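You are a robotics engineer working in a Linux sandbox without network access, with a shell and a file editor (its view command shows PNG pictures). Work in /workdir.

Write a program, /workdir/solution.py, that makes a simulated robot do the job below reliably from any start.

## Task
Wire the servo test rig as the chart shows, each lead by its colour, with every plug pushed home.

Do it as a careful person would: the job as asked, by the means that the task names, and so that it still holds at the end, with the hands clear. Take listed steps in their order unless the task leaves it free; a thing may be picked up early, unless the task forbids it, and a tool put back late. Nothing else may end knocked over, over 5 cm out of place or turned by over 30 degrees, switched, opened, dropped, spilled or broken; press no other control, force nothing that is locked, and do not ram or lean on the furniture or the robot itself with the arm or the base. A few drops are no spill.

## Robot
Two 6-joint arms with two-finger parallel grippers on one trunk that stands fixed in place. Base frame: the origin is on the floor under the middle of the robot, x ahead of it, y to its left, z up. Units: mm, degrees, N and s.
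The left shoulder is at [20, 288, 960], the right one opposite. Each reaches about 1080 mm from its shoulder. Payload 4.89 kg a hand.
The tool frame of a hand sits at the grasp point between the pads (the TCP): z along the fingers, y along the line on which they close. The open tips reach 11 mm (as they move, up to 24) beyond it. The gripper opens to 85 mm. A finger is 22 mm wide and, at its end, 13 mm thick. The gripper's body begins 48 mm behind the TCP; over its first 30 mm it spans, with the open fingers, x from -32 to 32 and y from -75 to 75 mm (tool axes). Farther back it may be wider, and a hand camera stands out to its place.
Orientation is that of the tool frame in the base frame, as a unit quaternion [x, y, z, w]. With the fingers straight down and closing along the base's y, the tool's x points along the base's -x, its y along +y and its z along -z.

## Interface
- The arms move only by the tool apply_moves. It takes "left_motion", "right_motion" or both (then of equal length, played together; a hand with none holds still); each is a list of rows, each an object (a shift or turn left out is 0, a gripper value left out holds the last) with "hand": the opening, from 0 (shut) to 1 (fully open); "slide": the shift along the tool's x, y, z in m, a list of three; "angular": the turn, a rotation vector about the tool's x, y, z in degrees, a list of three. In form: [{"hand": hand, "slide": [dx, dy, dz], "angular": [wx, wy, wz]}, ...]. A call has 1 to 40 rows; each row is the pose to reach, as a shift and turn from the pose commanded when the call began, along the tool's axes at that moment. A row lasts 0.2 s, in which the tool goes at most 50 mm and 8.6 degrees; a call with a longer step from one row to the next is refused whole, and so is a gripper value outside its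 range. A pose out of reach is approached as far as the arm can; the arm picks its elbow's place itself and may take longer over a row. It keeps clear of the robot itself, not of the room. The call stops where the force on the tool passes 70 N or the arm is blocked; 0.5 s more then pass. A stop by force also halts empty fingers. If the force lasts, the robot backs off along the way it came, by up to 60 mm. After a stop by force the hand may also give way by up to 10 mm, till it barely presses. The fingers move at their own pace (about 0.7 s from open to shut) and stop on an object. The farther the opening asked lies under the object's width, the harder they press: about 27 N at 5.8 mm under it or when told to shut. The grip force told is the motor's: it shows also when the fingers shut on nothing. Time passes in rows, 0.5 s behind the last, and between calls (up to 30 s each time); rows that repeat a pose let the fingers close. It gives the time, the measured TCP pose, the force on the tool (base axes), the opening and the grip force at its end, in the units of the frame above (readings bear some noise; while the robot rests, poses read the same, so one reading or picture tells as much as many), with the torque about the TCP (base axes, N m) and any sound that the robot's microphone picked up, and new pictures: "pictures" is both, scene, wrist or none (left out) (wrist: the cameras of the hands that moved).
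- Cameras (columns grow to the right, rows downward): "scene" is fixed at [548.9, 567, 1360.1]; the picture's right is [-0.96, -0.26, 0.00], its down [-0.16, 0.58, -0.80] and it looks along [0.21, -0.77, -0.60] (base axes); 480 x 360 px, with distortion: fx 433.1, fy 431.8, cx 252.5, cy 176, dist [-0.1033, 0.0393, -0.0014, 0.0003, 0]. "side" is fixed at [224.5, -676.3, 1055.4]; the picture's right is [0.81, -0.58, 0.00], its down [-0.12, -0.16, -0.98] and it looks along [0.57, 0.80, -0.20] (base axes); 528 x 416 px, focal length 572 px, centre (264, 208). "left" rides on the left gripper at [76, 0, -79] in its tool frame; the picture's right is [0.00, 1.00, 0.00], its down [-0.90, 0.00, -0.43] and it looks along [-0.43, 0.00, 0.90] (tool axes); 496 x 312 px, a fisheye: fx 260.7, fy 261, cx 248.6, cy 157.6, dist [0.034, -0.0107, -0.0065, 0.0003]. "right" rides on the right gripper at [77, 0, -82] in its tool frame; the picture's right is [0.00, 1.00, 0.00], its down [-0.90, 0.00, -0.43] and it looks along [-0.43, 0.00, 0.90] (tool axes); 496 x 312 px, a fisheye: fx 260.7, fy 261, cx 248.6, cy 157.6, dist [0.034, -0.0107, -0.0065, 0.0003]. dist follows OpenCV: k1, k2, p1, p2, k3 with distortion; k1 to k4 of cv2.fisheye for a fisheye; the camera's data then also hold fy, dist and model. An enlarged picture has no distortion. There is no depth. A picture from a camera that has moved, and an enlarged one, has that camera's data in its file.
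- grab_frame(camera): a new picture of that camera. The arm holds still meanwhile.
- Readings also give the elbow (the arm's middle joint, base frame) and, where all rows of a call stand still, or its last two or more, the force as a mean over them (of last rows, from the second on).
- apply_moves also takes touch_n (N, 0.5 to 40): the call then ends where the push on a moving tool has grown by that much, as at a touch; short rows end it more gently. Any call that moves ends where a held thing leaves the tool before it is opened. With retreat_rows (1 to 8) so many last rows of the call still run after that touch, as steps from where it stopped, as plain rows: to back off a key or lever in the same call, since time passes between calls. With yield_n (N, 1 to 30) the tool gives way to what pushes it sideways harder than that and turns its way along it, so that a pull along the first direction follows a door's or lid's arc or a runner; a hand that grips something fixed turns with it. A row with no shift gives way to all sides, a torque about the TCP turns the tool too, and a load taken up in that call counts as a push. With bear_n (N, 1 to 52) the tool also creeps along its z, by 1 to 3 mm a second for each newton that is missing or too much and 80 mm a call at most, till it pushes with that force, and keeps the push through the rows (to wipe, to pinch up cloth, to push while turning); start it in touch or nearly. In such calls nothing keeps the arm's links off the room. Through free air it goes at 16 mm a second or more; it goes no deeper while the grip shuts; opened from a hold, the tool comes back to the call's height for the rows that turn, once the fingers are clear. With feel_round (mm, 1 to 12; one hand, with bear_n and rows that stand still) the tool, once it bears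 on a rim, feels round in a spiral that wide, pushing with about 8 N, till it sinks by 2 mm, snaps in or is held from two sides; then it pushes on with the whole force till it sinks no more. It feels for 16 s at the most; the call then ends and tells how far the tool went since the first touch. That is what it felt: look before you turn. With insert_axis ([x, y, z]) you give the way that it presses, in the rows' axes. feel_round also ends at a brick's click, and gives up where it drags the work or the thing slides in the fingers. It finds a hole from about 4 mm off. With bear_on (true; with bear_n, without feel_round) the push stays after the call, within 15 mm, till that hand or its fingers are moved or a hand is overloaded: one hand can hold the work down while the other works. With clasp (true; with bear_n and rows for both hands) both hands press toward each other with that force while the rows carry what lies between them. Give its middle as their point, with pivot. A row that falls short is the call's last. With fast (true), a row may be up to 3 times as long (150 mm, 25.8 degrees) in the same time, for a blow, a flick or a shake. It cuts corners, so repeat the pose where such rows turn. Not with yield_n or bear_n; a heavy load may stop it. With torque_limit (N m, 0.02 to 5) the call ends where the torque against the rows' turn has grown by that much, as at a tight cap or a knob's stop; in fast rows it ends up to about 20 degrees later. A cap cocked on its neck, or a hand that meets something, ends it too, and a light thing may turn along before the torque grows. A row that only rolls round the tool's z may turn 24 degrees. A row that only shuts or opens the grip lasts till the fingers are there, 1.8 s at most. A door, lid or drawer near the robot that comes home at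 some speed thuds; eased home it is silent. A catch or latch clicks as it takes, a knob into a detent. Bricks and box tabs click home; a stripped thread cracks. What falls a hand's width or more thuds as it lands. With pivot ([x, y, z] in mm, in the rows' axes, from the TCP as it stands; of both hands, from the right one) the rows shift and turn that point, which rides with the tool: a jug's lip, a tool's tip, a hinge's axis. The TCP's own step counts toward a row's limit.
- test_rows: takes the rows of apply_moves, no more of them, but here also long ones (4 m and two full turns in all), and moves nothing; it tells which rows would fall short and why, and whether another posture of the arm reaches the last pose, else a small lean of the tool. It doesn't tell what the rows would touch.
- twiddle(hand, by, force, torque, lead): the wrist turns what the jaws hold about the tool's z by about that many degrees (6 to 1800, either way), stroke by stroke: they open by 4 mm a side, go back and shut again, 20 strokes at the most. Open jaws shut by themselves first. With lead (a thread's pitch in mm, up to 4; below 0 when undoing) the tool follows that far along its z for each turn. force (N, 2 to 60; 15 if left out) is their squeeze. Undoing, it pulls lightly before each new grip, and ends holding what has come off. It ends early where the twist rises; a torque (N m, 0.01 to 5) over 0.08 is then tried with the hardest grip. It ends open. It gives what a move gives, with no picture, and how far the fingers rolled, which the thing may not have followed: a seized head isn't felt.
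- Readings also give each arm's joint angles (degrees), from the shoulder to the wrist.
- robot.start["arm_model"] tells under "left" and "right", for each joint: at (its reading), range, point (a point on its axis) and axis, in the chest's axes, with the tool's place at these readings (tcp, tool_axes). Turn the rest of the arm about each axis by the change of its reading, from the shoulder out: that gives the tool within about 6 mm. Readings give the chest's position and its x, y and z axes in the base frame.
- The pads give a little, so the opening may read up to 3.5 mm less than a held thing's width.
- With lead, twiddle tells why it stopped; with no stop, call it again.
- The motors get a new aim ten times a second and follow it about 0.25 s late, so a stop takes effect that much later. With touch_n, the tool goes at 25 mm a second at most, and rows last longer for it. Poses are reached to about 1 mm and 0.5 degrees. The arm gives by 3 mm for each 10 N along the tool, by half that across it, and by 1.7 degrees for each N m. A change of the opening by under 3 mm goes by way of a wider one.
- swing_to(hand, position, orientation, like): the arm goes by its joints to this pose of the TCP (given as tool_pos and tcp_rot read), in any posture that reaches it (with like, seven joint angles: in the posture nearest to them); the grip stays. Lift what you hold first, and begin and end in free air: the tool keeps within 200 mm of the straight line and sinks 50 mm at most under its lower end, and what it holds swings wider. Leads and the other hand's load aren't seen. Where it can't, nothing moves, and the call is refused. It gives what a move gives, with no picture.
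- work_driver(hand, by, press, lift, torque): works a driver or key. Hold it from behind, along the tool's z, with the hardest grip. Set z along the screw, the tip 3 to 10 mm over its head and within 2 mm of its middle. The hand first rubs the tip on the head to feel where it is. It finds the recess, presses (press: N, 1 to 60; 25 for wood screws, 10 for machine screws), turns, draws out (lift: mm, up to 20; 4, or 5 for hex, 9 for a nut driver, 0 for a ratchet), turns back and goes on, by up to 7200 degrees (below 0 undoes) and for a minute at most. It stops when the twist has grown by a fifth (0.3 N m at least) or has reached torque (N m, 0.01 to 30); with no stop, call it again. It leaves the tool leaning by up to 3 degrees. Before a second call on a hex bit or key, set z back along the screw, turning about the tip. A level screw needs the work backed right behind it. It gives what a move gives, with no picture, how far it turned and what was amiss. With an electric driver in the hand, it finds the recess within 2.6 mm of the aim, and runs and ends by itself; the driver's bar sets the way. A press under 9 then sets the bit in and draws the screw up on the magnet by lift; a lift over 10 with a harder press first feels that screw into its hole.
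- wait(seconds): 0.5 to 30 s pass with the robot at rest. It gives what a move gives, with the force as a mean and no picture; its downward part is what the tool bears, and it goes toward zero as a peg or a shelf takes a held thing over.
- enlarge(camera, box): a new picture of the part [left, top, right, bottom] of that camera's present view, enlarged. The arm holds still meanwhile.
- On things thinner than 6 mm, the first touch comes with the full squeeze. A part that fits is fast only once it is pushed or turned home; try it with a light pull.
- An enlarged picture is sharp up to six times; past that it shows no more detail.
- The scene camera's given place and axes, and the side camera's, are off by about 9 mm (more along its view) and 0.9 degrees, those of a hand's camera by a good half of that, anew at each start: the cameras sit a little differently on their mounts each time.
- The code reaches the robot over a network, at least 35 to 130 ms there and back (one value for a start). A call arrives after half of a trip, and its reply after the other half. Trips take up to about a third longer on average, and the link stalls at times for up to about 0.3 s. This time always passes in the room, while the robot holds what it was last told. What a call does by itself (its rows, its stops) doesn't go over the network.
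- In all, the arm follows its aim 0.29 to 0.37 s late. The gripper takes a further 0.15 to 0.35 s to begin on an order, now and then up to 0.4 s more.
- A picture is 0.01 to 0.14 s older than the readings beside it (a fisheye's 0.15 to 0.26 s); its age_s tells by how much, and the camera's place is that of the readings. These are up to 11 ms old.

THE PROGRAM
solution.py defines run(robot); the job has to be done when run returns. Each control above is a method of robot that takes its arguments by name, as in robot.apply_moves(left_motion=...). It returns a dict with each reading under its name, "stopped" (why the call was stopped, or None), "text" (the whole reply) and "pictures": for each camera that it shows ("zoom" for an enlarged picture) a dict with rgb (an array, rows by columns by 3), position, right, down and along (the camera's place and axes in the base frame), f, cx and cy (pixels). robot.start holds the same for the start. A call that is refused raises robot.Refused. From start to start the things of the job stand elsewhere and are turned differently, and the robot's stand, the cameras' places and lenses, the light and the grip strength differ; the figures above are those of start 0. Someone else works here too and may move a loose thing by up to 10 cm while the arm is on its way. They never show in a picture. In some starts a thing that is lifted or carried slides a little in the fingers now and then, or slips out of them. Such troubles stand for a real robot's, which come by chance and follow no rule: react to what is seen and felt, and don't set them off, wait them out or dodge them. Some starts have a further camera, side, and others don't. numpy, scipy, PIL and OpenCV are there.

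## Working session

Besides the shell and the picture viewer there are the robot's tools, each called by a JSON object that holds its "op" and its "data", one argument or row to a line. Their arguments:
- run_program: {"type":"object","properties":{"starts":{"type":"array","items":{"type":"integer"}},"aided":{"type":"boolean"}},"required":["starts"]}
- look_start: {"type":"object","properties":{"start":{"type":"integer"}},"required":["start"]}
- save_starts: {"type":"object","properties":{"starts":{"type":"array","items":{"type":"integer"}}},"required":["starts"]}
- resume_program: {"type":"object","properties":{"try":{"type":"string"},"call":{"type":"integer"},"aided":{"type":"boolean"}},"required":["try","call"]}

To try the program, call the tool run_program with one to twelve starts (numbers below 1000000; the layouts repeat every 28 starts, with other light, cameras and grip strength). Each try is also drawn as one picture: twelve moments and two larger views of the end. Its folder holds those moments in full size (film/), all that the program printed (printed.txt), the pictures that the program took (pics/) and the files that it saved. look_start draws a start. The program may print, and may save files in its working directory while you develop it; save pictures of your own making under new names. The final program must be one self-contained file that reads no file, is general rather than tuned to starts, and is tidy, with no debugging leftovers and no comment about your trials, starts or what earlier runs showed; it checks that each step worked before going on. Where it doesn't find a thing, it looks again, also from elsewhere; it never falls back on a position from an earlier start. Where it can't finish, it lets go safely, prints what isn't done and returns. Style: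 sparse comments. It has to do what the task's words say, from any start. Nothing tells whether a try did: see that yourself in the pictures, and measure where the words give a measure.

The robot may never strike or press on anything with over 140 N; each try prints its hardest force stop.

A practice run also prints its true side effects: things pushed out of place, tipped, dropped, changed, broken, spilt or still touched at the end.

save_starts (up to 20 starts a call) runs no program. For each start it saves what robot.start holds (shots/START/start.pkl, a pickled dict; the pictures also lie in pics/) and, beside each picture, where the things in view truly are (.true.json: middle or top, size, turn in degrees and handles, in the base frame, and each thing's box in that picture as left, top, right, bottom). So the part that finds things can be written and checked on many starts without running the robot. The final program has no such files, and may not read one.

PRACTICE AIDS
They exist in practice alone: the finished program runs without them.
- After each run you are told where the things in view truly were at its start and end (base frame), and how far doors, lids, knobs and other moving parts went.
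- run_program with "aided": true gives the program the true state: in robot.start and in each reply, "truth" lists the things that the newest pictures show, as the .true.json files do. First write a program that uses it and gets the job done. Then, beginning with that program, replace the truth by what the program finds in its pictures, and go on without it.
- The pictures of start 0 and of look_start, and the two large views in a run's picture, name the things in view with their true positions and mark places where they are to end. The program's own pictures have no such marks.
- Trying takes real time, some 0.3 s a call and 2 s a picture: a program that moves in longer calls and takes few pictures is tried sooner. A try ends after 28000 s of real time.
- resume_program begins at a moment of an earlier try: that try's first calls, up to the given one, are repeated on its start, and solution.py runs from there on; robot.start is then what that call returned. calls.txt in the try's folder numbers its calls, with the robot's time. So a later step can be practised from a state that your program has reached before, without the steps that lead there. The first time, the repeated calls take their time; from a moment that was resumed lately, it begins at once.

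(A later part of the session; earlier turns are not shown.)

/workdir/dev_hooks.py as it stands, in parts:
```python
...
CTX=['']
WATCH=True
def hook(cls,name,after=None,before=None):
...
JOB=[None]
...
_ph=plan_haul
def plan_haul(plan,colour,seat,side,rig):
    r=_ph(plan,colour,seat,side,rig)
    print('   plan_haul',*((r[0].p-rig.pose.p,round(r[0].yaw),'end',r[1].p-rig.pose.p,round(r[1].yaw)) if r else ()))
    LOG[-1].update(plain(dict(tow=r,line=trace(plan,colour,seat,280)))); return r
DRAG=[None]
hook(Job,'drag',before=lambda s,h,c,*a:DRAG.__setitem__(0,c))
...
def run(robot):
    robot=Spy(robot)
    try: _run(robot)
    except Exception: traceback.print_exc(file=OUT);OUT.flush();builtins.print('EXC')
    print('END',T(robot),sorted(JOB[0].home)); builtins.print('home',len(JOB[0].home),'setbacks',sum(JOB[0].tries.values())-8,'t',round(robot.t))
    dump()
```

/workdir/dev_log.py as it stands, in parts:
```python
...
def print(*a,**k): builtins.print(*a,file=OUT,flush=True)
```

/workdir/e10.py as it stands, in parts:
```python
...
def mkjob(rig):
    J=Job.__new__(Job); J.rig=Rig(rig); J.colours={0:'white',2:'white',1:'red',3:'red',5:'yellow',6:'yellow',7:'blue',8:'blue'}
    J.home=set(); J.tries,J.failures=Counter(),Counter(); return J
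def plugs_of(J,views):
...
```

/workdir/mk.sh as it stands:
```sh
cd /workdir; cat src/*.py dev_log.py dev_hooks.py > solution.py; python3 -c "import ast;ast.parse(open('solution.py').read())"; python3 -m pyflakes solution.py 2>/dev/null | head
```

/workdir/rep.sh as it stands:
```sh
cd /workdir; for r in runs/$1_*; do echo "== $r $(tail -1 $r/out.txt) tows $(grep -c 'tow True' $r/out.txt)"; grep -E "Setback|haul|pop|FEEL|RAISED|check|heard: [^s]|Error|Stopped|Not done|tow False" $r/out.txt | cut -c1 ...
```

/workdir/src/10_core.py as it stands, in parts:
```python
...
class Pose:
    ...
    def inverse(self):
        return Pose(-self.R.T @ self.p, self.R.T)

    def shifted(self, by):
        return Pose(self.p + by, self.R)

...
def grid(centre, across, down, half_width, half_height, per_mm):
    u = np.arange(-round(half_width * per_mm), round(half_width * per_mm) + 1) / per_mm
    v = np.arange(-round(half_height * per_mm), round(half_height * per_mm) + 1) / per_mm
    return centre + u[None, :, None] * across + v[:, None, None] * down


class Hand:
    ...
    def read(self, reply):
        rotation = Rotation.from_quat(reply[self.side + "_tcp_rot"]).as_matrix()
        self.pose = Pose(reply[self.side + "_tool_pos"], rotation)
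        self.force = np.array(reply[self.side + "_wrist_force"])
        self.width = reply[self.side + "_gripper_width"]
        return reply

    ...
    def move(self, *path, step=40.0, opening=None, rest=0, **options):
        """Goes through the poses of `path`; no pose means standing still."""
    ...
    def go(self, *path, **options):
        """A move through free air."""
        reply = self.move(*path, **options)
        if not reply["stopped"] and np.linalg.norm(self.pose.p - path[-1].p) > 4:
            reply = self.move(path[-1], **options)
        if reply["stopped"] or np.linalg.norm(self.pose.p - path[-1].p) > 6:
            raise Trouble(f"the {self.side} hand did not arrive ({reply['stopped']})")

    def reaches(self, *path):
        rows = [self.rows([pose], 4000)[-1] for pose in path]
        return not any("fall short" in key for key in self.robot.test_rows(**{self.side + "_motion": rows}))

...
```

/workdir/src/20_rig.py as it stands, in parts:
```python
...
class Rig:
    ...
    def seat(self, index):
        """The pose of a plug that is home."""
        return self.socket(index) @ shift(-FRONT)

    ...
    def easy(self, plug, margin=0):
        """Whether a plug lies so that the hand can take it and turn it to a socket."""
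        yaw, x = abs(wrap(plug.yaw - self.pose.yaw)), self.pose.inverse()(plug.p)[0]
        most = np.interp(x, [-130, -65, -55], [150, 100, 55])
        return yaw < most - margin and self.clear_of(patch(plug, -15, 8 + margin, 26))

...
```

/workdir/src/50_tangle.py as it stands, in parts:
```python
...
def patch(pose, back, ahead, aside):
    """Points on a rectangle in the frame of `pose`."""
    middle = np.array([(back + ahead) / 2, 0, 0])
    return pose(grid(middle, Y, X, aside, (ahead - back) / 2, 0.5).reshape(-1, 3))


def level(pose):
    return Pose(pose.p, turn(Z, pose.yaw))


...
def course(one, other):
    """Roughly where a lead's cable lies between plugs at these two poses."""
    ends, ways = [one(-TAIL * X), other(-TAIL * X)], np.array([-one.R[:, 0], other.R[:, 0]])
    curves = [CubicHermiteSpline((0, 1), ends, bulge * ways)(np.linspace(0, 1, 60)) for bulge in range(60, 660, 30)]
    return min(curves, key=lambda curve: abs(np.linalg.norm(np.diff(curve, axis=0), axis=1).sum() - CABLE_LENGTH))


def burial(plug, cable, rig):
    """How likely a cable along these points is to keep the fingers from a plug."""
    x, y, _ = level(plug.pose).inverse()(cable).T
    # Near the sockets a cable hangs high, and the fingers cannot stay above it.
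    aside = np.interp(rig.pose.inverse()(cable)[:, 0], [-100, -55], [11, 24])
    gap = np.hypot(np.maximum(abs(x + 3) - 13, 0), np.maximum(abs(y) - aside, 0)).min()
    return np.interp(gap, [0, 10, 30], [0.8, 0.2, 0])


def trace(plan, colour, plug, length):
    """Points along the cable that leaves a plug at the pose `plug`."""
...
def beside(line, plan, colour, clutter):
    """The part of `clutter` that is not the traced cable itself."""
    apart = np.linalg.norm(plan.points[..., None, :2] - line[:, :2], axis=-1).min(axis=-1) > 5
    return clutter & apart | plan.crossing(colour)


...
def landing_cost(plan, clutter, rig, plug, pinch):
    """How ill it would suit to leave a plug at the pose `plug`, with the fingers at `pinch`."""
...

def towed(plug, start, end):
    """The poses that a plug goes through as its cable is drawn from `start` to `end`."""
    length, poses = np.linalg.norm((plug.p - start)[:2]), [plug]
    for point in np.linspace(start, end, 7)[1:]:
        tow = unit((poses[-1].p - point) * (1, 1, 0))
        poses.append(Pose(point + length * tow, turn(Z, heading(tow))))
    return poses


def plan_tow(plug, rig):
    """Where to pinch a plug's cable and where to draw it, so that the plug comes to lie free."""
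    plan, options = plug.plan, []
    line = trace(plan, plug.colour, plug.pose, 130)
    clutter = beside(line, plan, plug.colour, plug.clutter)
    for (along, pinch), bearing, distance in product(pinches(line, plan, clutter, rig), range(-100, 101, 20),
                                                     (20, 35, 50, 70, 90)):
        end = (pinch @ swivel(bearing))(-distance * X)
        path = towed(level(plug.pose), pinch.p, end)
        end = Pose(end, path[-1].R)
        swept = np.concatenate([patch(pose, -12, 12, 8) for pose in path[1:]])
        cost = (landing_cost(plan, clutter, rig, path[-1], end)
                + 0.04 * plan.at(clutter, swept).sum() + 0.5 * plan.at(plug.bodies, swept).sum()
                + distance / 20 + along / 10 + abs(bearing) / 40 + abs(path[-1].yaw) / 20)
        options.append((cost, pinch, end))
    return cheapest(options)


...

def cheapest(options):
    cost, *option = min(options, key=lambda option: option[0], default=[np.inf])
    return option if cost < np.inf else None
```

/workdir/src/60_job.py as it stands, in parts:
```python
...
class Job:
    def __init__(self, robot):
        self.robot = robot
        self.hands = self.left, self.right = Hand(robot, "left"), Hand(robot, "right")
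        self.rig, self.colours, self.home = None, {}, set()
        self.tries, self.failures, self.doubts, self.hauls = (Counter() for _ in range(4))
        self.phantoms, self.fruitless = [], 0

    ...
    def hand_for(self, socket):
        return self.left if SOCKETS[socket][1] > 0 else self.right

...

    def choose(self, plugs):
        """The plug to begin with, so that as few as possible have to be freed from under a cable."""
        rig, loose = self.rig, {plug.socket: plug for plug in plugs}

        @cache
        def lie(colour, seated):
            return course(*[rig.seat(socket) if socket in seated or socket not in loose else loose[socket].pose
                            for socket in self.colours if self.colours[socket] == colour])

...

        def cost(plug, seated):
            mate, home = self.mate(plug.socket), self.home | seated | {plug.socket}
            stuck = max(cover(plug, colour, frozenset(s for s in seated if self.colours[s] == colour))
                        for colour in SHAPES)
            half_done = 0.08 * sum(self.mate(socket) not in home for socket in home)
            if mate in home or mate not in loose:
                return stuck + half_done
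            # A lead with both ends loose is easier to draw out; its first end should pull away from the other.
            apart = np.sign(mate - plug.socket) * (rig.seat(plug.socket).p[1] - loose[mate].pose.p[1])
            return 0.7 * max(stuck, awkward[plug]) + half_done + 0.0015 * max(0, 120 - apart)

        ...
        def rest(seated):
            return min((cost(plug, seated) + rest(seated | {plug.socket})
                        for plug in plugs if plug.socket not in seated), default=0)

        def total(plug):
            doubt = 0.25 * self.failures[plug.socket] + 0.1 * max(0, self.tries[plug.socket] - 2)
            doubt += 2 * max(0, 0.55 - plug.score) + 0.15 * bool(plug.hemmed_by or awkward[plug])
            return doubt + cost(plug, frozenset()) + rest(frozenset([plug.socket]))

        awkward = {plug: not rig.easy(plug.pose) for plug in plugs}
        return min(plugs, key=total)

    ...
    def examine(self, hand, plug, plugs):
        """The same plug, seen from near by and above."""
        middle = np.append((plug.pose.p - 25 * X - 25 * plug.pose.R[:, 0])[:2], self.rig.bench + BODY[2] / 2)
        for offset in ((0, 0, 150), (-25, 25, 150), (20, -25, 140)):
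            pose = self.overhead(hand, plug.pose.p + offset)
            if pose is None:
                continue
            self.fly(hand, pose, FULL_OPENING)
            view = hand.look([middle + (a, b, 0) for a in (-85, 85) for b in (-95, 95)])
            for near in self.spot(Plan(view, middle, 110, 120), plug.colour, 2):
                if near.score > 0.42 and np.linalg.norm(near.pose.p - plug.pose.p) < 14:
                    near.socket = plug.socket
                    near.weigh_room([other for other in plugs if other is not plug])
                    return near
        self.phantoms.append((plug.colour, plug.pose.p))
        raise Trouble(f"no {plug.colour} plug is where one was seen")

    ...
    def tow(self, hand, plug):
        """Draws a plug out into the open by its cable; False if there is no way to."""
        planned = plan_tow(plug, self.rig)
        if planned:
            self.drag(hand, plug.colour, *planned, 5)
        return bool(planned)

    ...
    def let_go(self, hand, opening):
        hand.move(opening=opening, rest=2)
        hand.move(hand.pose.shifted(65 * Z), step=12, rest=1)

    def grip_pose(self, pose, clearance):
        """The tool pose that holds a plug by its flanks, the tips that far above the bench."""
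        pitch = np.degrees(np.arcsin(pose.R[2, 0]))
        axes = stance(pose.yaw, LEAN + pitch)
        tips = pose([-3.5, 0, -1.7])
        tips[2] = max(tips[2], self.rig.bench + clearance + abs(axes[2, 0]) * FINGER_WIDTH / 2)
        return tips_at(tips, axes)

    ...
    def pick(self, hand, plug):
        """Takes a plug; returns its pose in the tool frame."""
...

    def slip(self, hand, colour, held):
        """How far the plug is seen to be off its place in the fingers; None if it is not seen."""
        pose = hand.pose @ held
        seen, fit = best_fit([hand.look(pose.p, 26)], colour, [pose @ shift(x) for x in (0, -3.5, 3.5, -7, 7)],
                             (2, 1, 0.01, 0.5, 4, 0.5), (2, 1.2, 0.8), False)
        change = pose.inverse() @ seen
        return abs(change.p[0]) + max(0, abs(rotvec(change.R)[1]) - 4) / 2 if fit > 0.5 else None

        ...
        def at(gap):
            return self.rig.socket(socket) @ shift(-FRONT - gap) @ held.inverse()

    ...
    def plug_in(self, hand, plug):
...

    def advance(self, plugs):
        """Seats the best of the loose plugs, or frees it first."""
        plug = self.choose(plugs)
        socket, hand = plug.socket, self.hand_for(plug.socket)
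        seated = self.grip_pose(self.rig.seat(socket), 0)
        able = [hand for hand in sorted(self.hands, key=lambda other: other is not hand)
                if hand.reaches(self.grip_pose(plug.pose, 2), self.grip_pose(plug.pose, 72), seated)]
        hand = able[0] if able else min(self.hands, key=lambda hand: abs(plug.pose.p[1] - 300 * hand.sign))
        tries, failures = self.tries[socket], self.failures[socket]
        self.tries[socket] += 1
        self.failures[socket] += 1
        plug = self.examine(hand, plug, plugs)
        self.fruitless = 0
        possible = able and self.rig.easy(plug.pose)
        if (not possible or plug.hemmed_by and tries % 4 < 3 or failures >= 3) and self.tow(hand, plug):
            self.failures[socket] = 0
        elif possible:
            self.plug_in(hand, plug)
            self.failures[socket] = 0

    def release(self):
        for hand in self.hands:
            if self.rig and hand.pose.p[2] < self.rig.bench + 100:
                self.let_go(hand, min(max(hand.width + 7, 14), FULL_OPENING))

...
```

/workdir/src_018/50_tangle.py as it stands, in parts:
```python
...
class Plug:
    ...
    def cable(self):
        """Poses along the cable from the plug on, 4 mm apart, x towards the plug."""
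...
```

View /workdir/v/b.png

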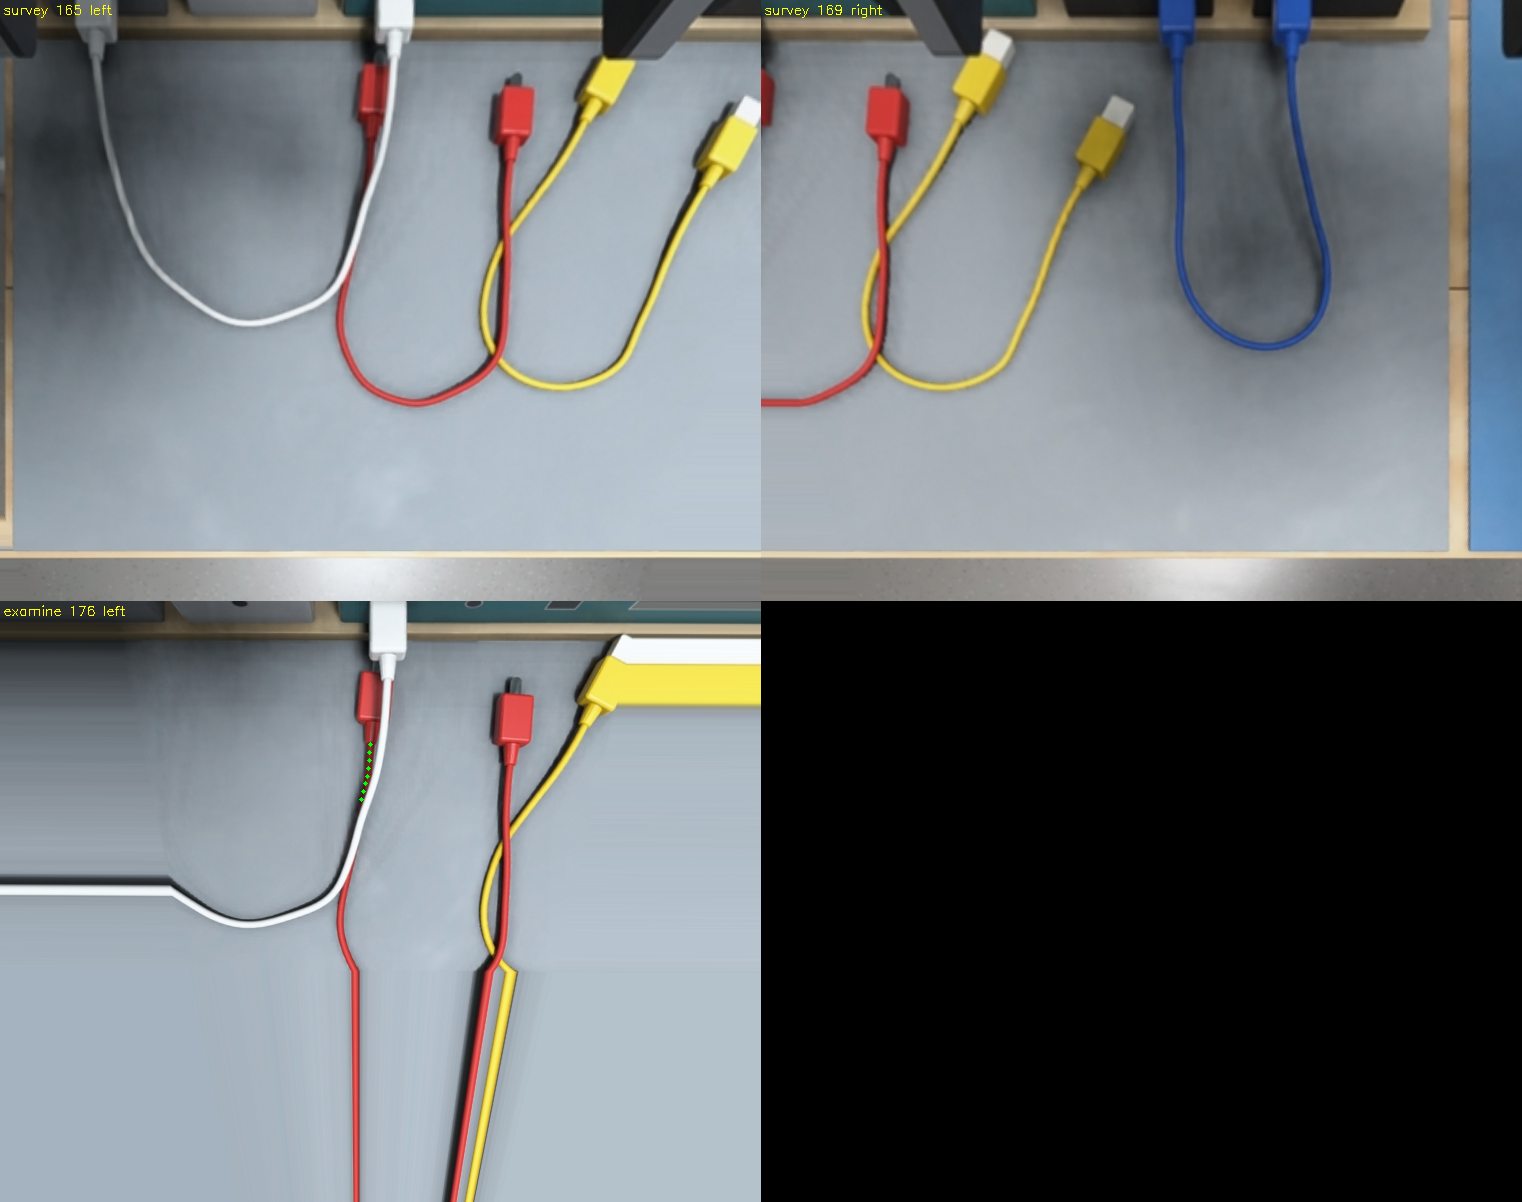

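```bash
cd /workdir && python3 - <<'E'
def sub(path,old,new,count=1):
    s=open(path).read(); assert s.count(old)>=1,(path,old); open(path,'w').write(s.replace(old,new,count))
t='src/50_tangle.py'
sub(t,'''    """How likely a cable along these points is to keep the fingers from a plug."""
    x, y, _ = level(plug.pose).inverse()(cable).T''','''    """How likely a cable along these points is to keep the fingers from a plug at the pose `plug`."""
    x, y, _ = level(plug).inverse()(cable).T''')
sub(t,'''def plan_haul(''','''def plan_aside(plug, coming, rig):
    """A shift that takes a plug clear of the cable `coming`, and of all that lies about."""
    plan, start, options = plug.plan, level(plug.pose), []
    clutter = beside(trace(plan, plug.colour, start, 130), plan, plug.colour, plug.clutter)
    for by in grid(-28 * X, Y, X, 48, 40, 1 / 8).reshape(-1, 3):
        end, risk = start.shifted(by), burial(start.shifted(by), coming, rig)
        if risk < 0.2:
            passed = plan.at(clutter, patch(start.shifted(by / 2), -12, 12, 22)).sum()
            cost = landing_cost(plan, clutter, rig, end, end) + 0.2 * passed + 40 * risk + np.linalg.norm(by) / 5
            options.append((cost, by))
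    return cheapest(options, 28)


def plan_haul(''')
sub(t,'''def cheapest(options):
    cost, *option = min(options, key=lambda option: option[0], default=[np.inf])
    return option if cost < np.inf else None
''','')
sub(t,'''def towed(''','''def cheapest(options, limit=np.inf):
    """The best of some (cost, choice) pairs; None if all cost too much."""
    cost, choice = min(options, key=lambda option: option[0], default=(np.inf, None))
    return choice if cost < limit else None


def towed(''')
sub(t,'options.append((cost, pinch, end))','options.append((cost, (pinch, end)))',2)
s=open(t).read().rstrip('\n')+'\n'; open(t,'w').write(s)

j='src/60_job.py'
s=open(j).read()
a,b=s.index('    def choose(self'),s.index('        def cost(plug, seated):')
s=s[:a]+'''    def lie(self, colour, plugs, seated):
        """Where a lead's cable will lie once the plugs for the sockets `seated` are in."""
        loose = {plug.socket: plug.pose for plug in plugs if plug.socket not in seated}
        return course(*[loose.get(s) or self.rig.seat(s) for s in self.colours if self.colours[s] == colour])

    def choose(self, plugs):
        """The plug to begin with, so that as few as possible have to be freed from under a cable."""
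        rig, loose = self.rig, {plug.socket: plug for plug in plugs}
        awkward = {plug: not rig.easy(plug.pose) for plug in plugs}

        @cache
        def cover(plug, colour, seated):
            if not seated:
                return colour in plug.hemmed_by
            if colour == plug.colour:
                return 0.5 * awkward[plug]
            harm = np.interp(rig.pose.inverse()(plug.pose.p)[0], [-110, -50], [1, 1.5])
            return harm * burial(plug.pose, self.lie(colour, plugs, seated), rig)

'''+s[b:]
s=s.replace('''            return doubt + cost(plug, frozenset()) + rest(frozenset([plug.socket]))

        awkward = {plug: not rig.easy(plug.pose) for plug in plugs}
''','''            doubt -= 0.3 * (plug.socket == self.freed)
            return doubt + cost(plug, frozenset()) + rest(frozenset([plug.socket]))

''')
s=s.replace("self.phantoms, self.fruitless = [], 0","self.phantoms, self.fruitless, self.freed = [], 0, None")
s=s.replace("self.tries, self.failures, self.doubts, self.hauls = (Counter() for _ in range(4))","self.tries, self.failures, self.doubts, self.shifts, self.hauls = (Counter() for _ in range(5))")
s=s.replace('''    def slip(self''','''    def set_aside(self, hand, plug, by):
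        self.pick(hand, plug)
        lifted = hand.pose.shifted(12 * Z)
        hand.go(lifted, step=6)
        hand.move(lifted.shifted(by), step=5, touch_n=4, rest=1)
        hand.move(hand.pose.shifted(-12 * Z), step=3, touch_n=3, rest=1)
        self.let_go(hand, 22)

    def slip(self''')
a,b=s.index('    def advance(self'),s.index('    def release(self')
s=s[:a]+'''    def hand_to(self, plug):
        """The hand for a plug, and whether it can both take the plug and seat it."""
        grip, seated = self.grip_pose(plug.pose, 2), self.grip_pose(self.rig.seat(plug.socket), 0)
        for hand in sorted(self.hands, key=lambda hand: hand is not self.hand_for(plug.socket)):
            if hand.reaches(grip, grip.shifted(70 * Z), seated):
                return hand, True
        return min(self.hands, key=lambda hand: abs(plug.pose.p[1] - 300 * hand.sign)), False

    def make_room(self, plug, plugs):
        """Lays aside another plug that this one's lead would bury; False if there is none to."""
        first, last = (self.lie(plug.colour, plugs, seated) for seated in ([plug.socket], self.colours))
        for other in plugs:
            if (other.colour != plug.colour and not other.hemmed_by and self.rig.easy(other.pose)
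                    and self.shifts[other.socket] < 2 and burial(other.pose, first, self.rig) > 0.45):
                self.shifts[other.socket] += 1
                hand, able = self.hand_to(other)
                other = self.examine(hand, other, plugs)
                by = plan_aside(other, np.concatenate([first, last]), self.rig)
                if able and by is not None and not other.hemmed_by:
                    self.set_aside(hand, other, by)
                    return True
        return False

    def advance(self, plugs):
        """Seats the best of the loose plugs, or does what has to come before that."""
        plug = self.choose(plugs)
        if not plug.hemmed_by and self.make_room(plug, plugs):
            return
        socket, self.freed = plug.socket, None
        hand, able = self.hand_to(plug)
        tries, failures = self.tries[socket], self.failures[socket]
        self.tries[socket] += 1
        self.failures[socket] += 1
        plug = self.examine(hand, plug, plugs)
        possible = able and self.rig.easy(plug.pose)
        if (not possible or plug.hemmed_by and tries % 4 < 3 or failures >= 3) and self.tow(hand, plug):
            self.failures[socket], self.freed = 0, socket
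        elif possible:
            self.plug_in(hand, plug)
            self.failures[socket] = 0

'''+s[b:]
s=s.replace('''                    near.socket = plug.socket
''','''                    near.socket, self.fruitless = plug.socket, 0
''')
open(j,'w').write(s)
d='dev_hooks.py'
sub(d,"DRAG=[None]","""_pa=plan_aside
def plan_aside(plug,coming,rig):
    r=_pa(plug,coming,rig); print('   plan_aside',r); return r
hook(Job,'set_aside')
DRAG=[None]""")
sub(d,"WATCH=True","WATCH=False")
sub(d,"sum(JOB[0].tries.values())-8,","sum(JOB[0].tries.values())-8,'asides',sum(JOB[0].shifts.values()),")
sub('e10.py',"J.home=set();","J.home=set(); J.freed=None;")
E
sed -i 's/Setback|haul|/Setback|haul|aside |/' rep.sh; sh mk.sh; python3 e10.py 019
```

```text
019_start10 first 8 (0.6s) w0(-130,182|4) r1(-34,62|-5) w2(-127,113|2) r3(-45,-5|-7) y5(-28,-50|-28) y6(-60,-109|-27) b7(-172,-87|-10) b8(-185,-154|-11)
019_start13 first 2 (0.8s) w0(-49,186|-11) r1(-99,60|11) w2(-63,119|-10) r3(-109,12|27) y5(-89,-65|-23) y6(-96,-123|-18) b7(-80,-194|9) b8(-68,-261|8)
019_start15 first 3 (0.5s) w0(-183,117|15 by r) r1(-57,145|-15) w2(-165,51|15 by r) r3(-76,79|-16) y5(-71,-64|9) y6(-59,-132|12) b7(-109,-200|-10) b8(-106,-247|-1)
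019_start18 first 3 (0.6s) w0(-125,180|-23) r1(-48,128|10) w2(-151,117|-23 by r) r3(-34,61|10) y5(-29,-35|-2) y6(-35,-103|-3) b7(-142,-96|5 by y) b8(-137,-164|4)
019_start21 first 7 (0.5s) w0(-53,203|-12) r1(-57,57|3) w2(-68,137|-10) r3(-53,-10|5) y5(-149,-27|17 by y) y6(-165,-56|38 by y) b7(-69,-147|6) b8(-68,-212|0)
019_start22 first 6 (0.5s) w0(-86,183|13) r1(-59,76|1) w2(-71,116|12) r3(-57,7|-1) y5(-108,-30|-17) y6(-127,-95|-16) b7(-77,-164|-5) b8(-83,-232|-6)
019_start23 first 2 (0.6s) w0(-41,198|6) r1(-62,61|11) w2(-34,130|6) r3(-47,-3|11) y5(-52,-53|-25) y6(-80,-114|-23) b7(-115,-175|3) b8(-110,-243|3)
019_start27 first 2 (0.8s) w0(-71,223|-4) r1(-76,13|36) w2(-75,156|-1) r3(-33,-39|37) y5(-105,-57|-10 by r) y6(-117,-124|-9 by b) b7(-47,-138|0) b8(-48,-206|0)
019_start40 first 3 (0.7s) w0(-138,119|3 by r) r1(-62,121|3) w2(-134,50|3 by r) r3(-58,53|3) y5(-126,-43|18) y6(-106,-109|17) b7(-96,-197|-19) b8(-118,-262|-19)
019_start6 first 5 (0.8s) w0(-142,189|-5) r1(-121,61|-6) w2(-148,121|-6) r3(-129,-5|-6) y5(-42,-62|-3) y6(-49,-130|-5) b7(-118,-180|23) b8(-91,-243|21)
019_start7 first 6 (0.6s) w0(-139,119|-2 by r) r1(-36,114|-3) w2(-143,51|-4 by r) r3(-39,45|-3) y5(-30,-37|-33) y6(-67,-94|-32) b7(-51,-201|-7) b8(-59,-269|-9)
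019_start8 first 1 (0.7s) w0(-111,184|11) r1(-31,76|-17) w2(-99,117|6) r3(-47,9|-14) y5(-57,-52|24) y6(-29,-114|24) b7(-109,-156|-19 by y) b8(-132,-220|-19)
```

{"op": "run_program", "data": {
  "starts": [92,94,97,99,102,105,106,107,98,101,91,88],
  "aided": true
}}

```text
start 92: the program ran to its end; ended at 546 s after 307 calls; force stops 0; side effects: none; picture: runs/020_start92/film.png
truly, at the start (base frame, mm): white rig lead middle [666.0, 257.0, 745.0]; white rig plug middle [751.0, 304.0, 748.0], turned -81.0 degrees; white rig plug middle [762.0, 238.0, 748.0], turned -83.0 degrees; red rig lead middle [735.0, 187.0, 745.0]; red rig plug middle [830.0, 196.0, 748.0], turned -107.0 degrees; red rig plug middle [815.0, 130.0, 748.0], turned -105.0 degrees; yellow rig lead middle [739.0, -4.0, 750.0]; yellow rig plug middle [807.0, 68.0, 748.0], turned -66.0 degrees; yellow rig plug middle [835.0, 7.0, 748.0], turned -66.0 degrees; blue rig lead middle [655.0, -37.0, 745.0]; blue rig plug middle [755.0, -37.0, 748.0], turned -110.0 degrees; blue rig plug middle [732.0, -101.0, 748.0], turned -110.0 degrees; clear fan cover middle [743.0, -290.0, 753.0], turned 0.0 degrees; white cover spacer middle [898.0, -225.0, 758.0], turned 180.0 degrees; white cover spacer middle [898.0, -275.0, 758.0], turned 180.0 degrees
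truly, at the end (base frame, mm): white rig lead middle [764.0, 245.0, 759.0]; white rig plug middle [851.0, 312.0, 772.0], turned -90.0 degrees; white rig plug middle [851.0, 178.0, 772.0], turned -90.0 degrees; red rig lead middle [762.0, 191.0, 757.0]; red rig plug middle [851.0, 243.0, 772.0], turned -90.0 degrees; red rig plug middle [851.0, 140.0, 772.0], turned -90.0 degrees; yellow rig lead middle [762.0, 31.0, 760.0]; yellow rig plug middle [853.0, 62.0, 772.0], turned -90.0 degrees; yellow rig plug middle [853.0, 9.0, 772.0], turned -90.0 degrees; blue rig lead middle [761.0, -54.0, 758.0]; blue rig plug middle [853.0, -29.0, 772.0], turned -90.0 degrees; blue rig plug middle [853.0, -81.0, 772.0], turned -90.0 degrees; clear fan cover middle [743.0, -290.0, 753.0], turned 0.0 degrees
home 8 setbacks 1 asides 0 t 546

start 94: the program ran to its end; ended at 565 s after 331 calls; force stops 0; side effects: none; picture: runs/020_start94/film.png
truly, at the start (base frame, mm): white rig lead middle [642.0, 163.0, 745.0]; white rig plug middle [732.0, 201.0, 748.0], turned -87.0 degrees; white rig plug middle [735.0, 133.0, 748.0], turned -87.0 degrees; red rig lead middle [732.0, 58.0, 746.0]; red rig plug middle [827.0, 83.0, 748.0], turned -96.0 degrees; red rig plug middle [817.0, 15.0, 748.0], turned -94.0 degrees; yellow rig lead middle [738.0, -17.0, 745.0]; yellow rig plug middle [836.0, -32.0, 748.0], turned -119.0 degrees; yellow rig plug middle [803.0, -91.0, 748.0], turned -119.0 degrees; blue rig lead middle [594.0, -84.0, 743.0]; blue rig plug middle [692.0, -68.0, 748.0], turned -101.0 degrees; blue rig plug middle [679.0, -135.0, 748.0], turned -101.0 degrees; clear fan cover middle [743.0, -390.0, 753.0], turned 0.0 degrees; white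 cover spacer middle [898.0, -325.0, 758.0], turned 180.0 degrees; white cover spacer middle [898.0, -375.0, 758.0], turned 180.0 degrees; white cover spacer middle [898.0, -425.0, 758.0], turned 180.0 degrees
truly, at the end (base frame, mm): white rig lead middle [764.0, 144.0, 759.0]; white rig plug middle [851.0, 211.0, 772.0], turned -90.0 degrees; white rig plug middle [851.0, 77.0, 772.0], turned -90.0 degrees; red rig lead middle [762.0, 91.0, 757.0]; red rig plug middle [851.0, 143.0, 772.0], turned -90.0 degrees; red rig plug middle [851.0, 40.0, 772.0], turned -90.0 degrees; yellow rig lead middle [761.0, -66.0, 758.0]; yellow rig plug middle [852.0, -38.0, 772.0], turned -90.0 degrees; yellow rig plug middle [852.0, -91.0, 772.0], turned -90.0 degrees; blue rig lead middle [761.0, -163.0, 758.0]; blue rig plug middle [853.0, -130.0, 772.0], turned -90.0 degrees; blue rig plug middle [852.0, -182.0, 772.0], turned -90.0 degrees; clear fan cover middle [743.0, -390.0, 753.0], turned 0.0 degrees
home 8 setbacks 0 asides 1 t 565

start 97: the program ran to its end; ended at 518 s after 314 calls; force stops 0; side effects: none; picture: runs/020_start97/film.png
truly, at the start (base frame, mm): white rig lead middle [716.0, 140.0, 745.0]; white rig plug middle [812.0, 156.0, 748.0], turned -102.0 degrees; white rig plug middle [798.0, 89.0, 748.0], turned -102.0 degrees; red rig lead middle [670.0, -18.0, 746.0]; red rig plug middle [762.0, 30.0, 748.0], turned -78.0 degrees; red rig plug middle [752.0, -18.0, 749.0], turned -63.0 degrees; yellow rig lead middle [683.0, -97.0, 746.0]; yellow rig plug middle [774.0, -97.0, 748.0], turned -114.0 degrees; yellow rig plug middle [768.0, -155.0, 748.0], turned -108.0 degrees; blue rig lead middle [698.0, -274.0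, 745.0]; blue rig plug middle [784.0, -225.0, 748.0], turned -80.0 degrees; blue rig plug middle [796.0, -292.0, 748.0], turned -80.0 degrees; clear fan cover middle [743.0, -440.0, 753.0], turned 0.0 degrees; white cover spacer middle [898.0, -375.0, 758.0], turned 180.0 degrees
truly, at the end (base frame, mm): white rig lead middle [764.0, 95.0, 757.0]; white rig plug middle [851.0, 162.0, 772.0], turned -90.0 degrees; white rig plug middle [851.0, 28.0, 772.0], turned -90.0 degrees; red rig lead middle [763.0, 33.0, 757.0]; red rig plug middle [851.0, 93.0, 772.0], turned -90.0 degrees; red rig plug middle [850.0, -10.0, 771.0], turned -90.0 degrees; yellow rig lead middle [781.0, -74.0, 762.0]; yellow rig plug middle [852.0, -88.0, 772.0], turned -90.0 degrees; yellow rig plug middle [852.0, -141.0, 772.0], turned -90.0 degrees; blue rig lead middle [761.0, -205.0, 758.0]; blue rig plug middle [852.0, -179.0, 772.0], turned -90.0 degrees; blue rig plug middle [852.0, -231.0, 772.0], turned -90.0 degrees; clear fan cover middle [743.0, -440.0, 753.0], turned 0.0 degrees
home 8 setbacks 0 asides 1 t 518

start 99: the program ran to its end; ended at 501 s after 304 calls; force stops 0; side effects: none; picture: runs/020_start99/film.png
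truly, at the start (base frame, mm): white rig lead middle [600.0, 181.0, 743.0]; white rig plug middle [678.0, 238.0, 748.0], turned -75.0 degrees; white rig plug middle [696.0, 173.0, 748.0], turned -75.0 degrees; red rig lead middle [715.0, 213.0, 745.0]; red rig plug middle [805.0, 265.0, 748.0], turned -106.0 degrees; red rig plug middle [786.0, 200.0, 748.0], turned -106.0 degrees; yellow rig lead middle [709.0, 3.0, 745.0]; yellow rig plug middle [794.0, 55.0, 748.0], turned -81.0 degrees; yellow rig plug middle [806.0, -12.0, 748.0], turned -77.0 degrees; blue rig lead middle [665.0, -98.0, 745.0]; blue rig plug middle [756.0, -82.0, 748.0], turned -101.0 degrees; blue rig plug middle [759.0, -128.0, 748.0], turned -91.0 degrees; clear fan cover middle [743.0, -290.0, 753.0], turned 0.0 degrees; white cover spacer middle [898.0, -225.0, 758.0], turned 180.0 degrees
truly, at the end (base frame, mm): white rig lead middle [764.0, 247.0, 758.0]; white rig plug middle [851.0, 312.0, 772.0], turned -90.0 degrees; white rig plug middle [850.0, 177.0, 772.0], turned -90.0 degrees; red rig lead middle [773.0, 161.0, 758.0]; red rig plug middle [851.0, 243.0, 773.0], turned -90.0 degrees; red rig plug middle [851.0, 140.0, 772.0], turned -90.0 degrees; yellow rig lead middle [761.0, 35.0, 758.0]; yellow rig plug middle [853.0, 61.0, 772.0], turned -90.0 degrees; yellow rig plug middle [853.0, 8.0, 772.0], turned -90.0 degrees; blue rig lead middle [761.0, -54.0, 758.0]; blue rig plug middle [853.0, -29.0, 772.0], turned -90.0 degrees; blue rig plug middle [852.0, -81.0, 772.0], turned -90.0 degrees; clear fan cover middle [743.0, -290.0, 753.0], turned 0.0 degrees
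home 8 setbacks 0 asides 0 t 501

start 102: the program ran to its end; ended at 536 s after 313 calls; force stops 0; side effects: none; picture: runs/020_start102/film.png
truly, at the start (base frame, mm): white rig lead middle [640.0, 205.0, 745.0]; white rig plug middle [737.0, 200.0, 748.0], turned -114.0 degrees; white rig plug middle [710.0, 138.0, 748.0], turned -114.0 degrees; red rig lead middle [733.0, 89.0, 745.0]; red rig plug middle [815.0, 148.0, 748.0], turned -79.0 degrees; red rig plug middle [827.0, 81.0, 748.0], turned -79.0 degrees; yellow rig lead middle [740.0, -44.0, 748.0]; yellow rig plug middle [834.0, -16.0, 748.0], turned -95.0 degrees; yellow rig plug middle [829.0, -84.0, 748.0], turned -95.0 degrees; blue rig lead middle [631.0, -117.0, 745.0]; blue rig plug middle [721.0, -76.0, 748.0], turned -86.0 degrees; blue rig plug middle [727.0, -144.0, 748.0], turned -86.0 degrees; clear fan cover middle [743.0, -390.0, 753.0], turned 0.0 degrees; white cover spacer middle [898.0, -325.0, 758.0], turned 180.0 degrees; white cover spacer middle [898.0, -375.0, 758.0], turned 180.0 degrees
truly, at the end (base frame, mm): white rig lead middle [764.0, 145.0, 759.0]; white rig plug middle [851.0, 211.0, 772.0], turned -90.0 degrees; white rig plug middle [851.0, 77.0, 772.0], turned -90.0 degrees; red rig lead middle [763.0, 84.0, 758.0]; red rig plug middle [851.0, 143.0, 772.0], turned -90.0 degrees; red rig plug middle [851.0, 40.0, 772.0], turned -90.0 degrees; yellow rig lead middle [761.0, -67.0, 759.0]; yellow rig plug middle [852.0, -38.0, 772.0], turned -90.0 degrees; yellow rig plug middle [852.0, -91.0, 772.0], turned -90.0 degrees; blue rig lead middle [761.0, -155.0, 758.0]; blue rig plug middle [852.0, -129.0, 772.0], turned -90.0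 degrees; blue rig plug middle [852.0, -182.0, 772.0], turned -90.0 degrees; clear fan cover middle [743.0, -390.0, 753.0], turned 0.0 degrees
home 8 setbacks 1 asides 0 t 536

start 105: the program ran to its end; ended at 596 s after 338 calls; force stops 0; side effects: none; picture: runs/020_start105/film.png
truly, at the start (base frame, mm): white rig lead middle [712.0, 309.0, 745.0]; white rig plug middle [809.0, 323.0, 748.0], turned -102.0 degrees; white rig plug middle [794.0, 256.0, 748.0], turned -102.0 degrees; red rig lead middle [716.0, 148.0, 745.0]; red rig plug middle [805.0, 177.0, 748.0], turned -86.0 degrees; red rig plug middle [809.0, 109.0, 748.0], turned -87.0 degrees; yellow rig lead middle [624.0, 43.0, 745.0]; yellow rig plug middle [715.0, 92.0, 748.0], turned -73.0 degrees; yellow rig plug middle [699.0, 64.0, 748.0], turned -52.0 degrees; blue rig lead middle [702.0, -65.0, 745.0]; blue rig plug middle [795.0, -28.0, 748.0], turned -84.0 degrees; blue rig plug middle [795.0, -93.0, 748.0], turned -90.0 degrees; clear fan cover middle [743.0, -290.0, 753.0], turned 0.0 degrees
truly, at the end (base frame, mm): white rig lead middle [764.0, 245.0, 759.0]; white rig plug middle [851.0, 312.0, 772.0], turned -90.0 degrees; white rig plug middle [851.0, 178.0, 772.0], turned -90.0 degrees; red rig lead middle [763.0, 199.0, 758.0]; red rig plug middle [851.0, 243.0, 772.0], turned -90.0 degrees; red rig plug middle [851.0, 140.0, 772.0], turned -90.0 degrees; yellow rig lead middle [761.0, 34.0, 758.0]; yellow rig plug middle [852.0, 62.0, 772.0], turned -90.0 degrees; yellow rig plug middle [853.0, 9.0, 772.0], turned -90.0 degrees; blue rig lead middle [761.0, -54.0, 758.0]; blue rig plug middle [853.0, -29.0, 772.0], turned -90.0 degrees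; blue rig plug middle [853.0, -81.0, 772.0], turned -90.0 degrees; clear fan cover middle [743.0, -290.0, 753.0], turned 0.0 degrees
home 8 setbacks 1 asides 1 t 596

start 106: the program ran to its end; ended at 504 s after 314 calls; force stops 0; side effects: none; picture: runs/020_start106/film.png
truly, at the start (base frame, mm): white rig lead middle [694.0, 149.0, 745.0]; white rig plug middle [776.0, 202.0, 748.0], turned -77.0 degrees; white rig plug middle [790.0, 136.0, 748.0], turned -77.0 degrees; red rig lead middle [712.0, 59.0, 745.0]; red rig plug middle [803.0, 95.0, 748.0], turned -88.0 degrees; red rig plug middle [804.0, 27.0, 748.0], turned -88.0 degrees; yellow rig lead middle [658.0, -18.0, 745.0]; yellow rig plug middle [756.0, -12.0, 748.0], turned -107.0 degrees; yellow rig plug middle [737.0, -77.0, 748.0], turned -107.0 degrees; blue rig lead middle [692.0, -170.0, 745.0]; blue rig plug middle [788.0, -145.0, 748.0], turned -95.0 degrees; blue rig plug middle [781.0, -213.0, 748.0], turned -95.0 degrees; clear fan cover middle [743.0, -390.0, 753.0], turned 0.0 degrees; white cover spacer middle [898.0, -325.0, 758.0], turned 180.0 degrees; white cover spacer middle [898.0, -375.0, 758.0], turned 180.0 degrees
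truly, at the end (base frame, mm): white rig lead middle [764.0, 144.0, 759.0]; white rig plug middle [851.0, 211.0, 772.0], turned -90.0 degrees; white rig plug middle [851.0, 77.0, 772.0], turned -90.0 degrees; red rig lead middle [762.0, 91.0, 757.0]; red rig plug middle [851.0, 143.0, 772.0], turned -90.0 degrees; red rig plug middle [851.0, 40.0, 772.0], turned -90.0 degrees; yellow rig lead middle [761.0, -66.0, 758.0]; yellow rig plug middle [852.0, -38.0, 772.0], turned -90.0 degrees; yellow rig plug middle [852.0, -92.0, 772.0], turned -90.0 degrees; blue rig lead middle [761.0, -155.0, 758.0]; blue rig plug middle [852.0, -129.0, 772.0], turned -90.0 degrees; blue rig plug middle [852.0, -182.0, 772.0], turned -90.0 degrees; clear fan cover middle [743.0, -390.0, 753.0], turned 0.0 degrees
home 8 setbacks 0 asides 1 t 504

start 107: the program ran to its end; ended at 614 s after 379 calls; force stops 0; side effects: none; picture: runs/020_start107/film.png
truly, at the start (base frame, mm): white rig lead middle [734.0, 174.0, 745.0]; white rig plug middle [820.0, 218.0, 748.0], turned -84.0 degrees; white rig plug middle [828.0, 150.0, 748.0], turned -84.0 degrees; red rig lead middle [717.0, 32.0, 746.0]; red rig plug middle [799.0, 81.0, 748.0], turned -78.0 degrees; red rig plug middle [814.0, 16.0, 748.0], turned -82.0 degrees; yellow rig lead middle [713.0, -27.0, 746.0]; yellow rig plug middle [811.0, -35.0, 748.0], turned -116.0 degrees; yellow rig plug middle [783.0, -96.0, 748.0], turned -114.0 degrees; blue rig lead middle [659.0, -196.0, 745.0]; blue rig plug middle [749.0, -156.0, 748.0], turned -86.0 degrees; blue rig plug middle [754.0, -224.0, 748.0], turned -86.0 degrees; clear fan cover middle [743.0, -390.0, 753.0], turned 0.0 degrees
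truly, at the end (base frame, mm): white rig lead middle [764.0, 145.0, 757.0]; white rig plug middle [851.0, 211.0, 772.0], turned -90.0 degrees; white rig plug middle [851.0, 78.0, 772.0], turned -90.0 degrees; red rig lead middle [776.0, 58.0, 760.0]; red rig plug middle [851.0, 143.0, 772.0], turned -90.0 degrees; red rig plug middle [851.0, 40.0, 773.0], turned -90.0 degrees; yellow rig lead middle [765.0, -49.0, 758.0]; yellow rig plug middle [852.0, -38.0, 772.0], turned -90.0 degrees; yellow rig plug middle [852.0, -91.0, 772.0], turned -90.0 degrees; blue rig lead middle [761.0, -155.0, 758.0]; blue rig plug middle [852.0, -129.0, 772.0], turned -90.0 degrees; blue rig plug middle [852.0, -182.0, 772.0], turned -90.0 degrees; clear fan cover middle [743.0, -390.0, 753.0], turned 0.0 degrees
home 8 setbacks 1 asides 1 t 614

start 98: the program ran to its end; ended at 530 s after 313 calls; force stops 0; side effects: none; picture: runs/020_start98/film.png
truly, at the start (base frame, mm): white rig lead middle [727.0, 253.0, 745.0]; white rig plug middle [801.0, 315.0, 748.0], turned -70.0 degrees; white rig plug middle [824.0, 251.0, 748.0], turned -71.0 degrees; red rig lead middle [728.0, 142.0, 745.0]; red rig plug middle [801.0, 206.0, 748.0], turned -69.0 degrees; red rig plug middle [825.0, 142.0, 748.0], turned -69.0 degrees; yellow rig lead middle [686.0, 59.0, 745.0]; yellow rig plug middle [786.0, 58.0, 748.0], turned -110.0 degrees; yellow rig plug middle [762.0, -5.0, 748.0], turned -111.0 degrees; blue rig lead middle [698.0, -95.0, 745.0]; blue rig plug middle [797.0, -84.0, 748.0], turned -103.0 degrees; blue rig plug middle [781.0, -150.0, 748.0], turned -103.0 degrees; clear fan cover middle [743.0, -290.0, 753.0], turned 0.0 degrees
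truly, at the end (base frame, mm): white rig lead middle [764.0, 245.0, 759.0]; white rig plug middle [851.0, 312.0, 772.0], turned -90.0 degrees; white rig plug middle [851.0, 177.0, 772.0], turned -90.0 degrees; red rig lead middle [762.0, 191.0, 757.0]; red rig plug middle [851.0, 243.0, 772.0], turned -90.0 degrees; red rig plug middle [851.0, 140.0, 772.0], turned -90.0 degrees; yellow rig lead middle [761.0, 36.0, 758.0]; yellow rig plug middle [853.0, 62.0, 772.0], turned -90.0 degrees; yellow rig plug middle [853.0, 9.0, 772.0], turned -90.0 degrees; blue rig lead middle [761.0, -54.0, 758.0]; blue rig plug middle [853.0, -29.0, 772.0], turned -90.0 degrees; blue rig plug middle [852.0, -81.0, 772.0], turned -90.0 degrees; clear fan cover middle [743.0, -290.0, 753.0], turned 0.0 degrees
home 8 setbacks 0 asides 1 t 530

start 101: the program ran to its end; ended at 518 s after 309 calls; force stops 0; side effects: none; picture: runs/020_start101/film.png
truly, at the start (base frame, mm): white rig lead middle [702.0, 309.0, 745.0]; white rig plug middle [802.0, 301.0, 748.0], turned -109.0 degrees; white rig plug middle [771.0, 248.0, 748.0], turned -111.0 degrees; red rig lead middle [724.0, 189.0, 745.0]; red rig plug middle [820.0, 185.0, 748.0], turned -111.0 degrees; red rig plug middle [796.0, 122.0, 748.0], turned -113.0 degrees; yellow rig lead middle [672.0, 73.0, 745.0]; yellow rig plug middle [771.0, 71.0, 748.0], turned -112.0 degrees; yellow rig plug middle [745.0, 7.0, 748.0], turned -112.0 degrees; blue rig lead middle [729.0, -88.0, 745.0]; blue rig plug middle [816.0, -41.0, 748.0], turned -82.0 degrees; blue rig plug middle [826.0, -108.0, 748.0], turned -82.0 degrees; clear fan cover middle [743.0, -290.0, 753.0], turned 0.0 degrees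; white cover spacer middle [898.0, -225.0, 758.0], turned 180.0 degrees; white cover spacer middle [898.0, -275.0, 758.0], turned 180.0 degrees; white cover spacer middle [898.0, -325.0, 758.0], turned 180.0 degrees
truly, at the end (base frame, mm): white rig lead middle [764.0, 244.0, 759.0]; white rig plug middle [851.0, 312.0, 772.0], turned -90.0 degrees; white rig plug middle [851.0, 178.0, 772.0], turned -90.0 degrees; red rig lead middle [762.0, 192.0, 757.0]; red rig plug middle [851.0, 243.0, 772.0], turned -90.0 degrees; red rig plug middle [851.0, 140.0, 772.0], turned -90.0 degrees; yellow rig lead middle [761.0, 34.0, 758.0]; yellow rig plug middle [852.0, 62.0, 772.0], turned -90.0 degrees; yellow rig plug middle [853.0, 9.0, 772.0], turned -90.0 degrees; blue rig lead middle [761.0, -55.0, 758.0]; blue rig plug middle [853.0, -29.0, 772.0], turned -90.0 degrees; blue rig plug middle [853.0, -81.0, 772.0], turned -90.0 degrees; clear fan cover middle [743.0, -290.0, 753.0], turned 0.0 degrees
home 8 setbacks 0 asides 1 t 518

start 91: the program ran to its end; ended at 556 s after 340 calls; force stops 0; side effects: none; picture: runs/020_start91/film.png
truly, at the start (base frame, mm): white rig lead middle [630.0, 160.0, 745.0]; white rig plug middle [723.0, 190.0, 748.0], turned -93.0 degrees; white rig plug middle [719.0, 122.0, 748.0], turned -93.0 degrees; red rig lead middle [735.0, 155.0, 749.0]; red rig plug middle [826.0, 184.0, 748.0], turned -93.0 degrees; red rig plug middle [822.0, 116.0, 748.0], turned -93.0 degrees; yellow rig lead middle [737.0, 53.0, 745.0]; yellow rig plug middle [833.0, 31.0, 748.0], turned -123.0 degrees; yellow rig plug middle [796.0, -26.0, 748.0], turned -123.0 degrees; blue rig lead middle [718.0, -155.0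, 745.0]; blue rig plug middle [814.0, -132.0, 748.0], turned -97.0 degrees; blue rig plug middle [806.0, -200.0, 748.0], turned -97.0 degrees; clear fan cover middle [743.0, -340.0, 753.0], turned 0.0 degrees
truly, at the end (base frame, mm): white rig lead middle [765.0, 201.0, 758.0]; white rig plug middle [851.0, 261.0, 772.0], turned -90.0 degrees; white rig plug middle [851.0, 127.0, 772.0], turned -90.0 degrees; red rig lead middle [763.0, 140.0, 757.0]; red rig plug middle [851.0, 193.0, 772.0], turned -90.0 degrees; red rig plug middle [851.0, 90.0, 772.0], turned -90.0 degrees; yellow rig lead middle [761.0, -16.0, 758.0]; yellow rig plug middle [853.0, 12.0, 772.0], turned -90.0 degrees; yellow rig plug middle [852.0, -41.0, 772.0], turned -90.0 degrees; blue rig lead middle [761.0, -105.0, 758.0]; blue rig plug middle [852.0, -79.0, 772.0], turned -90.0 degrees; blue rig plug middle [853.0, -132.0, 772.0], turned -90.0 degrees; clear fan cover middle [743.0, -340.0, 753.0], turned 0.0 degrees
home 8 setbacks 2 asides 0 t 556

start 88: the program ran to its end; ended at 537 s after 321 calls; force stops 0; side effects: none; picture: runs/020_start88/film.png
truly, at the start (base frame, mm): white rig lead middle [659.0, 149.0, 745.0]; white rig plug middle [738.0, 205.0, 748.0], turned -76.0 degrees; white rig plug middle [755.0, 139.0, 748.0], turned -76.0 degrees; red rig lead middle [732.0, 77.0, 745.0]; red rig plug middle [828.0, 92.0, 748.0], turned -102.0 degrees; red rig plug middle [814.0, 25.0, 748.0], turned -102.0 degrees; yellow rig lead middle [690.0, -82.0, 745.0]; yellow rig plug middle [774.0, -30.0, 748.0], turned -78.0 degrees; yellow rig plug middle [788.0, -96.0, 748.0], turned -78.0 degrees; blue rig lead middle [715.0, -187.0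, 745.0]; blue rig plug middle [814.0, -184.0, 748.0], turned -108.0 degrees; blue rig plug middle [793.0, -248.0, 748.0], turned -108.0 degrees; clear fan cover middle [743.0, -390.0, 753.0], turned 0.0 degrees
truly, at the end (base frame, mm): white rig lead middle [764.0, 144.0, 759.0]; white rig plug middle [851.0, 211.0, 772.0], turned -90.0 degrees; white rig plug middle [851.0, 77.0, 772.0], turned -90.0 degrees; red rig lead middle [762.0, 91.0, 757.0]; red rig plug middle [851.0, 142.0, 772.0], turned -89.0 degrees; red rig plug middle [851.0, 40.0, 772.0], turned -90.0 degrees; yellow rig lead middle [761.0, -66.0, 758.0]; yellow rig plug middle [853.0, -39.0, 772.0], turned -90.0 degrees; yellow rig plug middle [852.0, -91.0, 772.0], turned -90.0 degrees; blue rig lead middle [761.0, -155.0, 758.0]; blue rig plug middle [852.0, -129.0, 772.0], turned -90.0 degrees; blue rig plug middle [852.0, -181.0, 772.0], turned -90.0 degrees; clear fan cover middle [743.0, -390.0, 753.0], turned 0.0 degrees
home 8 setbacks 0 asides 1 t 538
```

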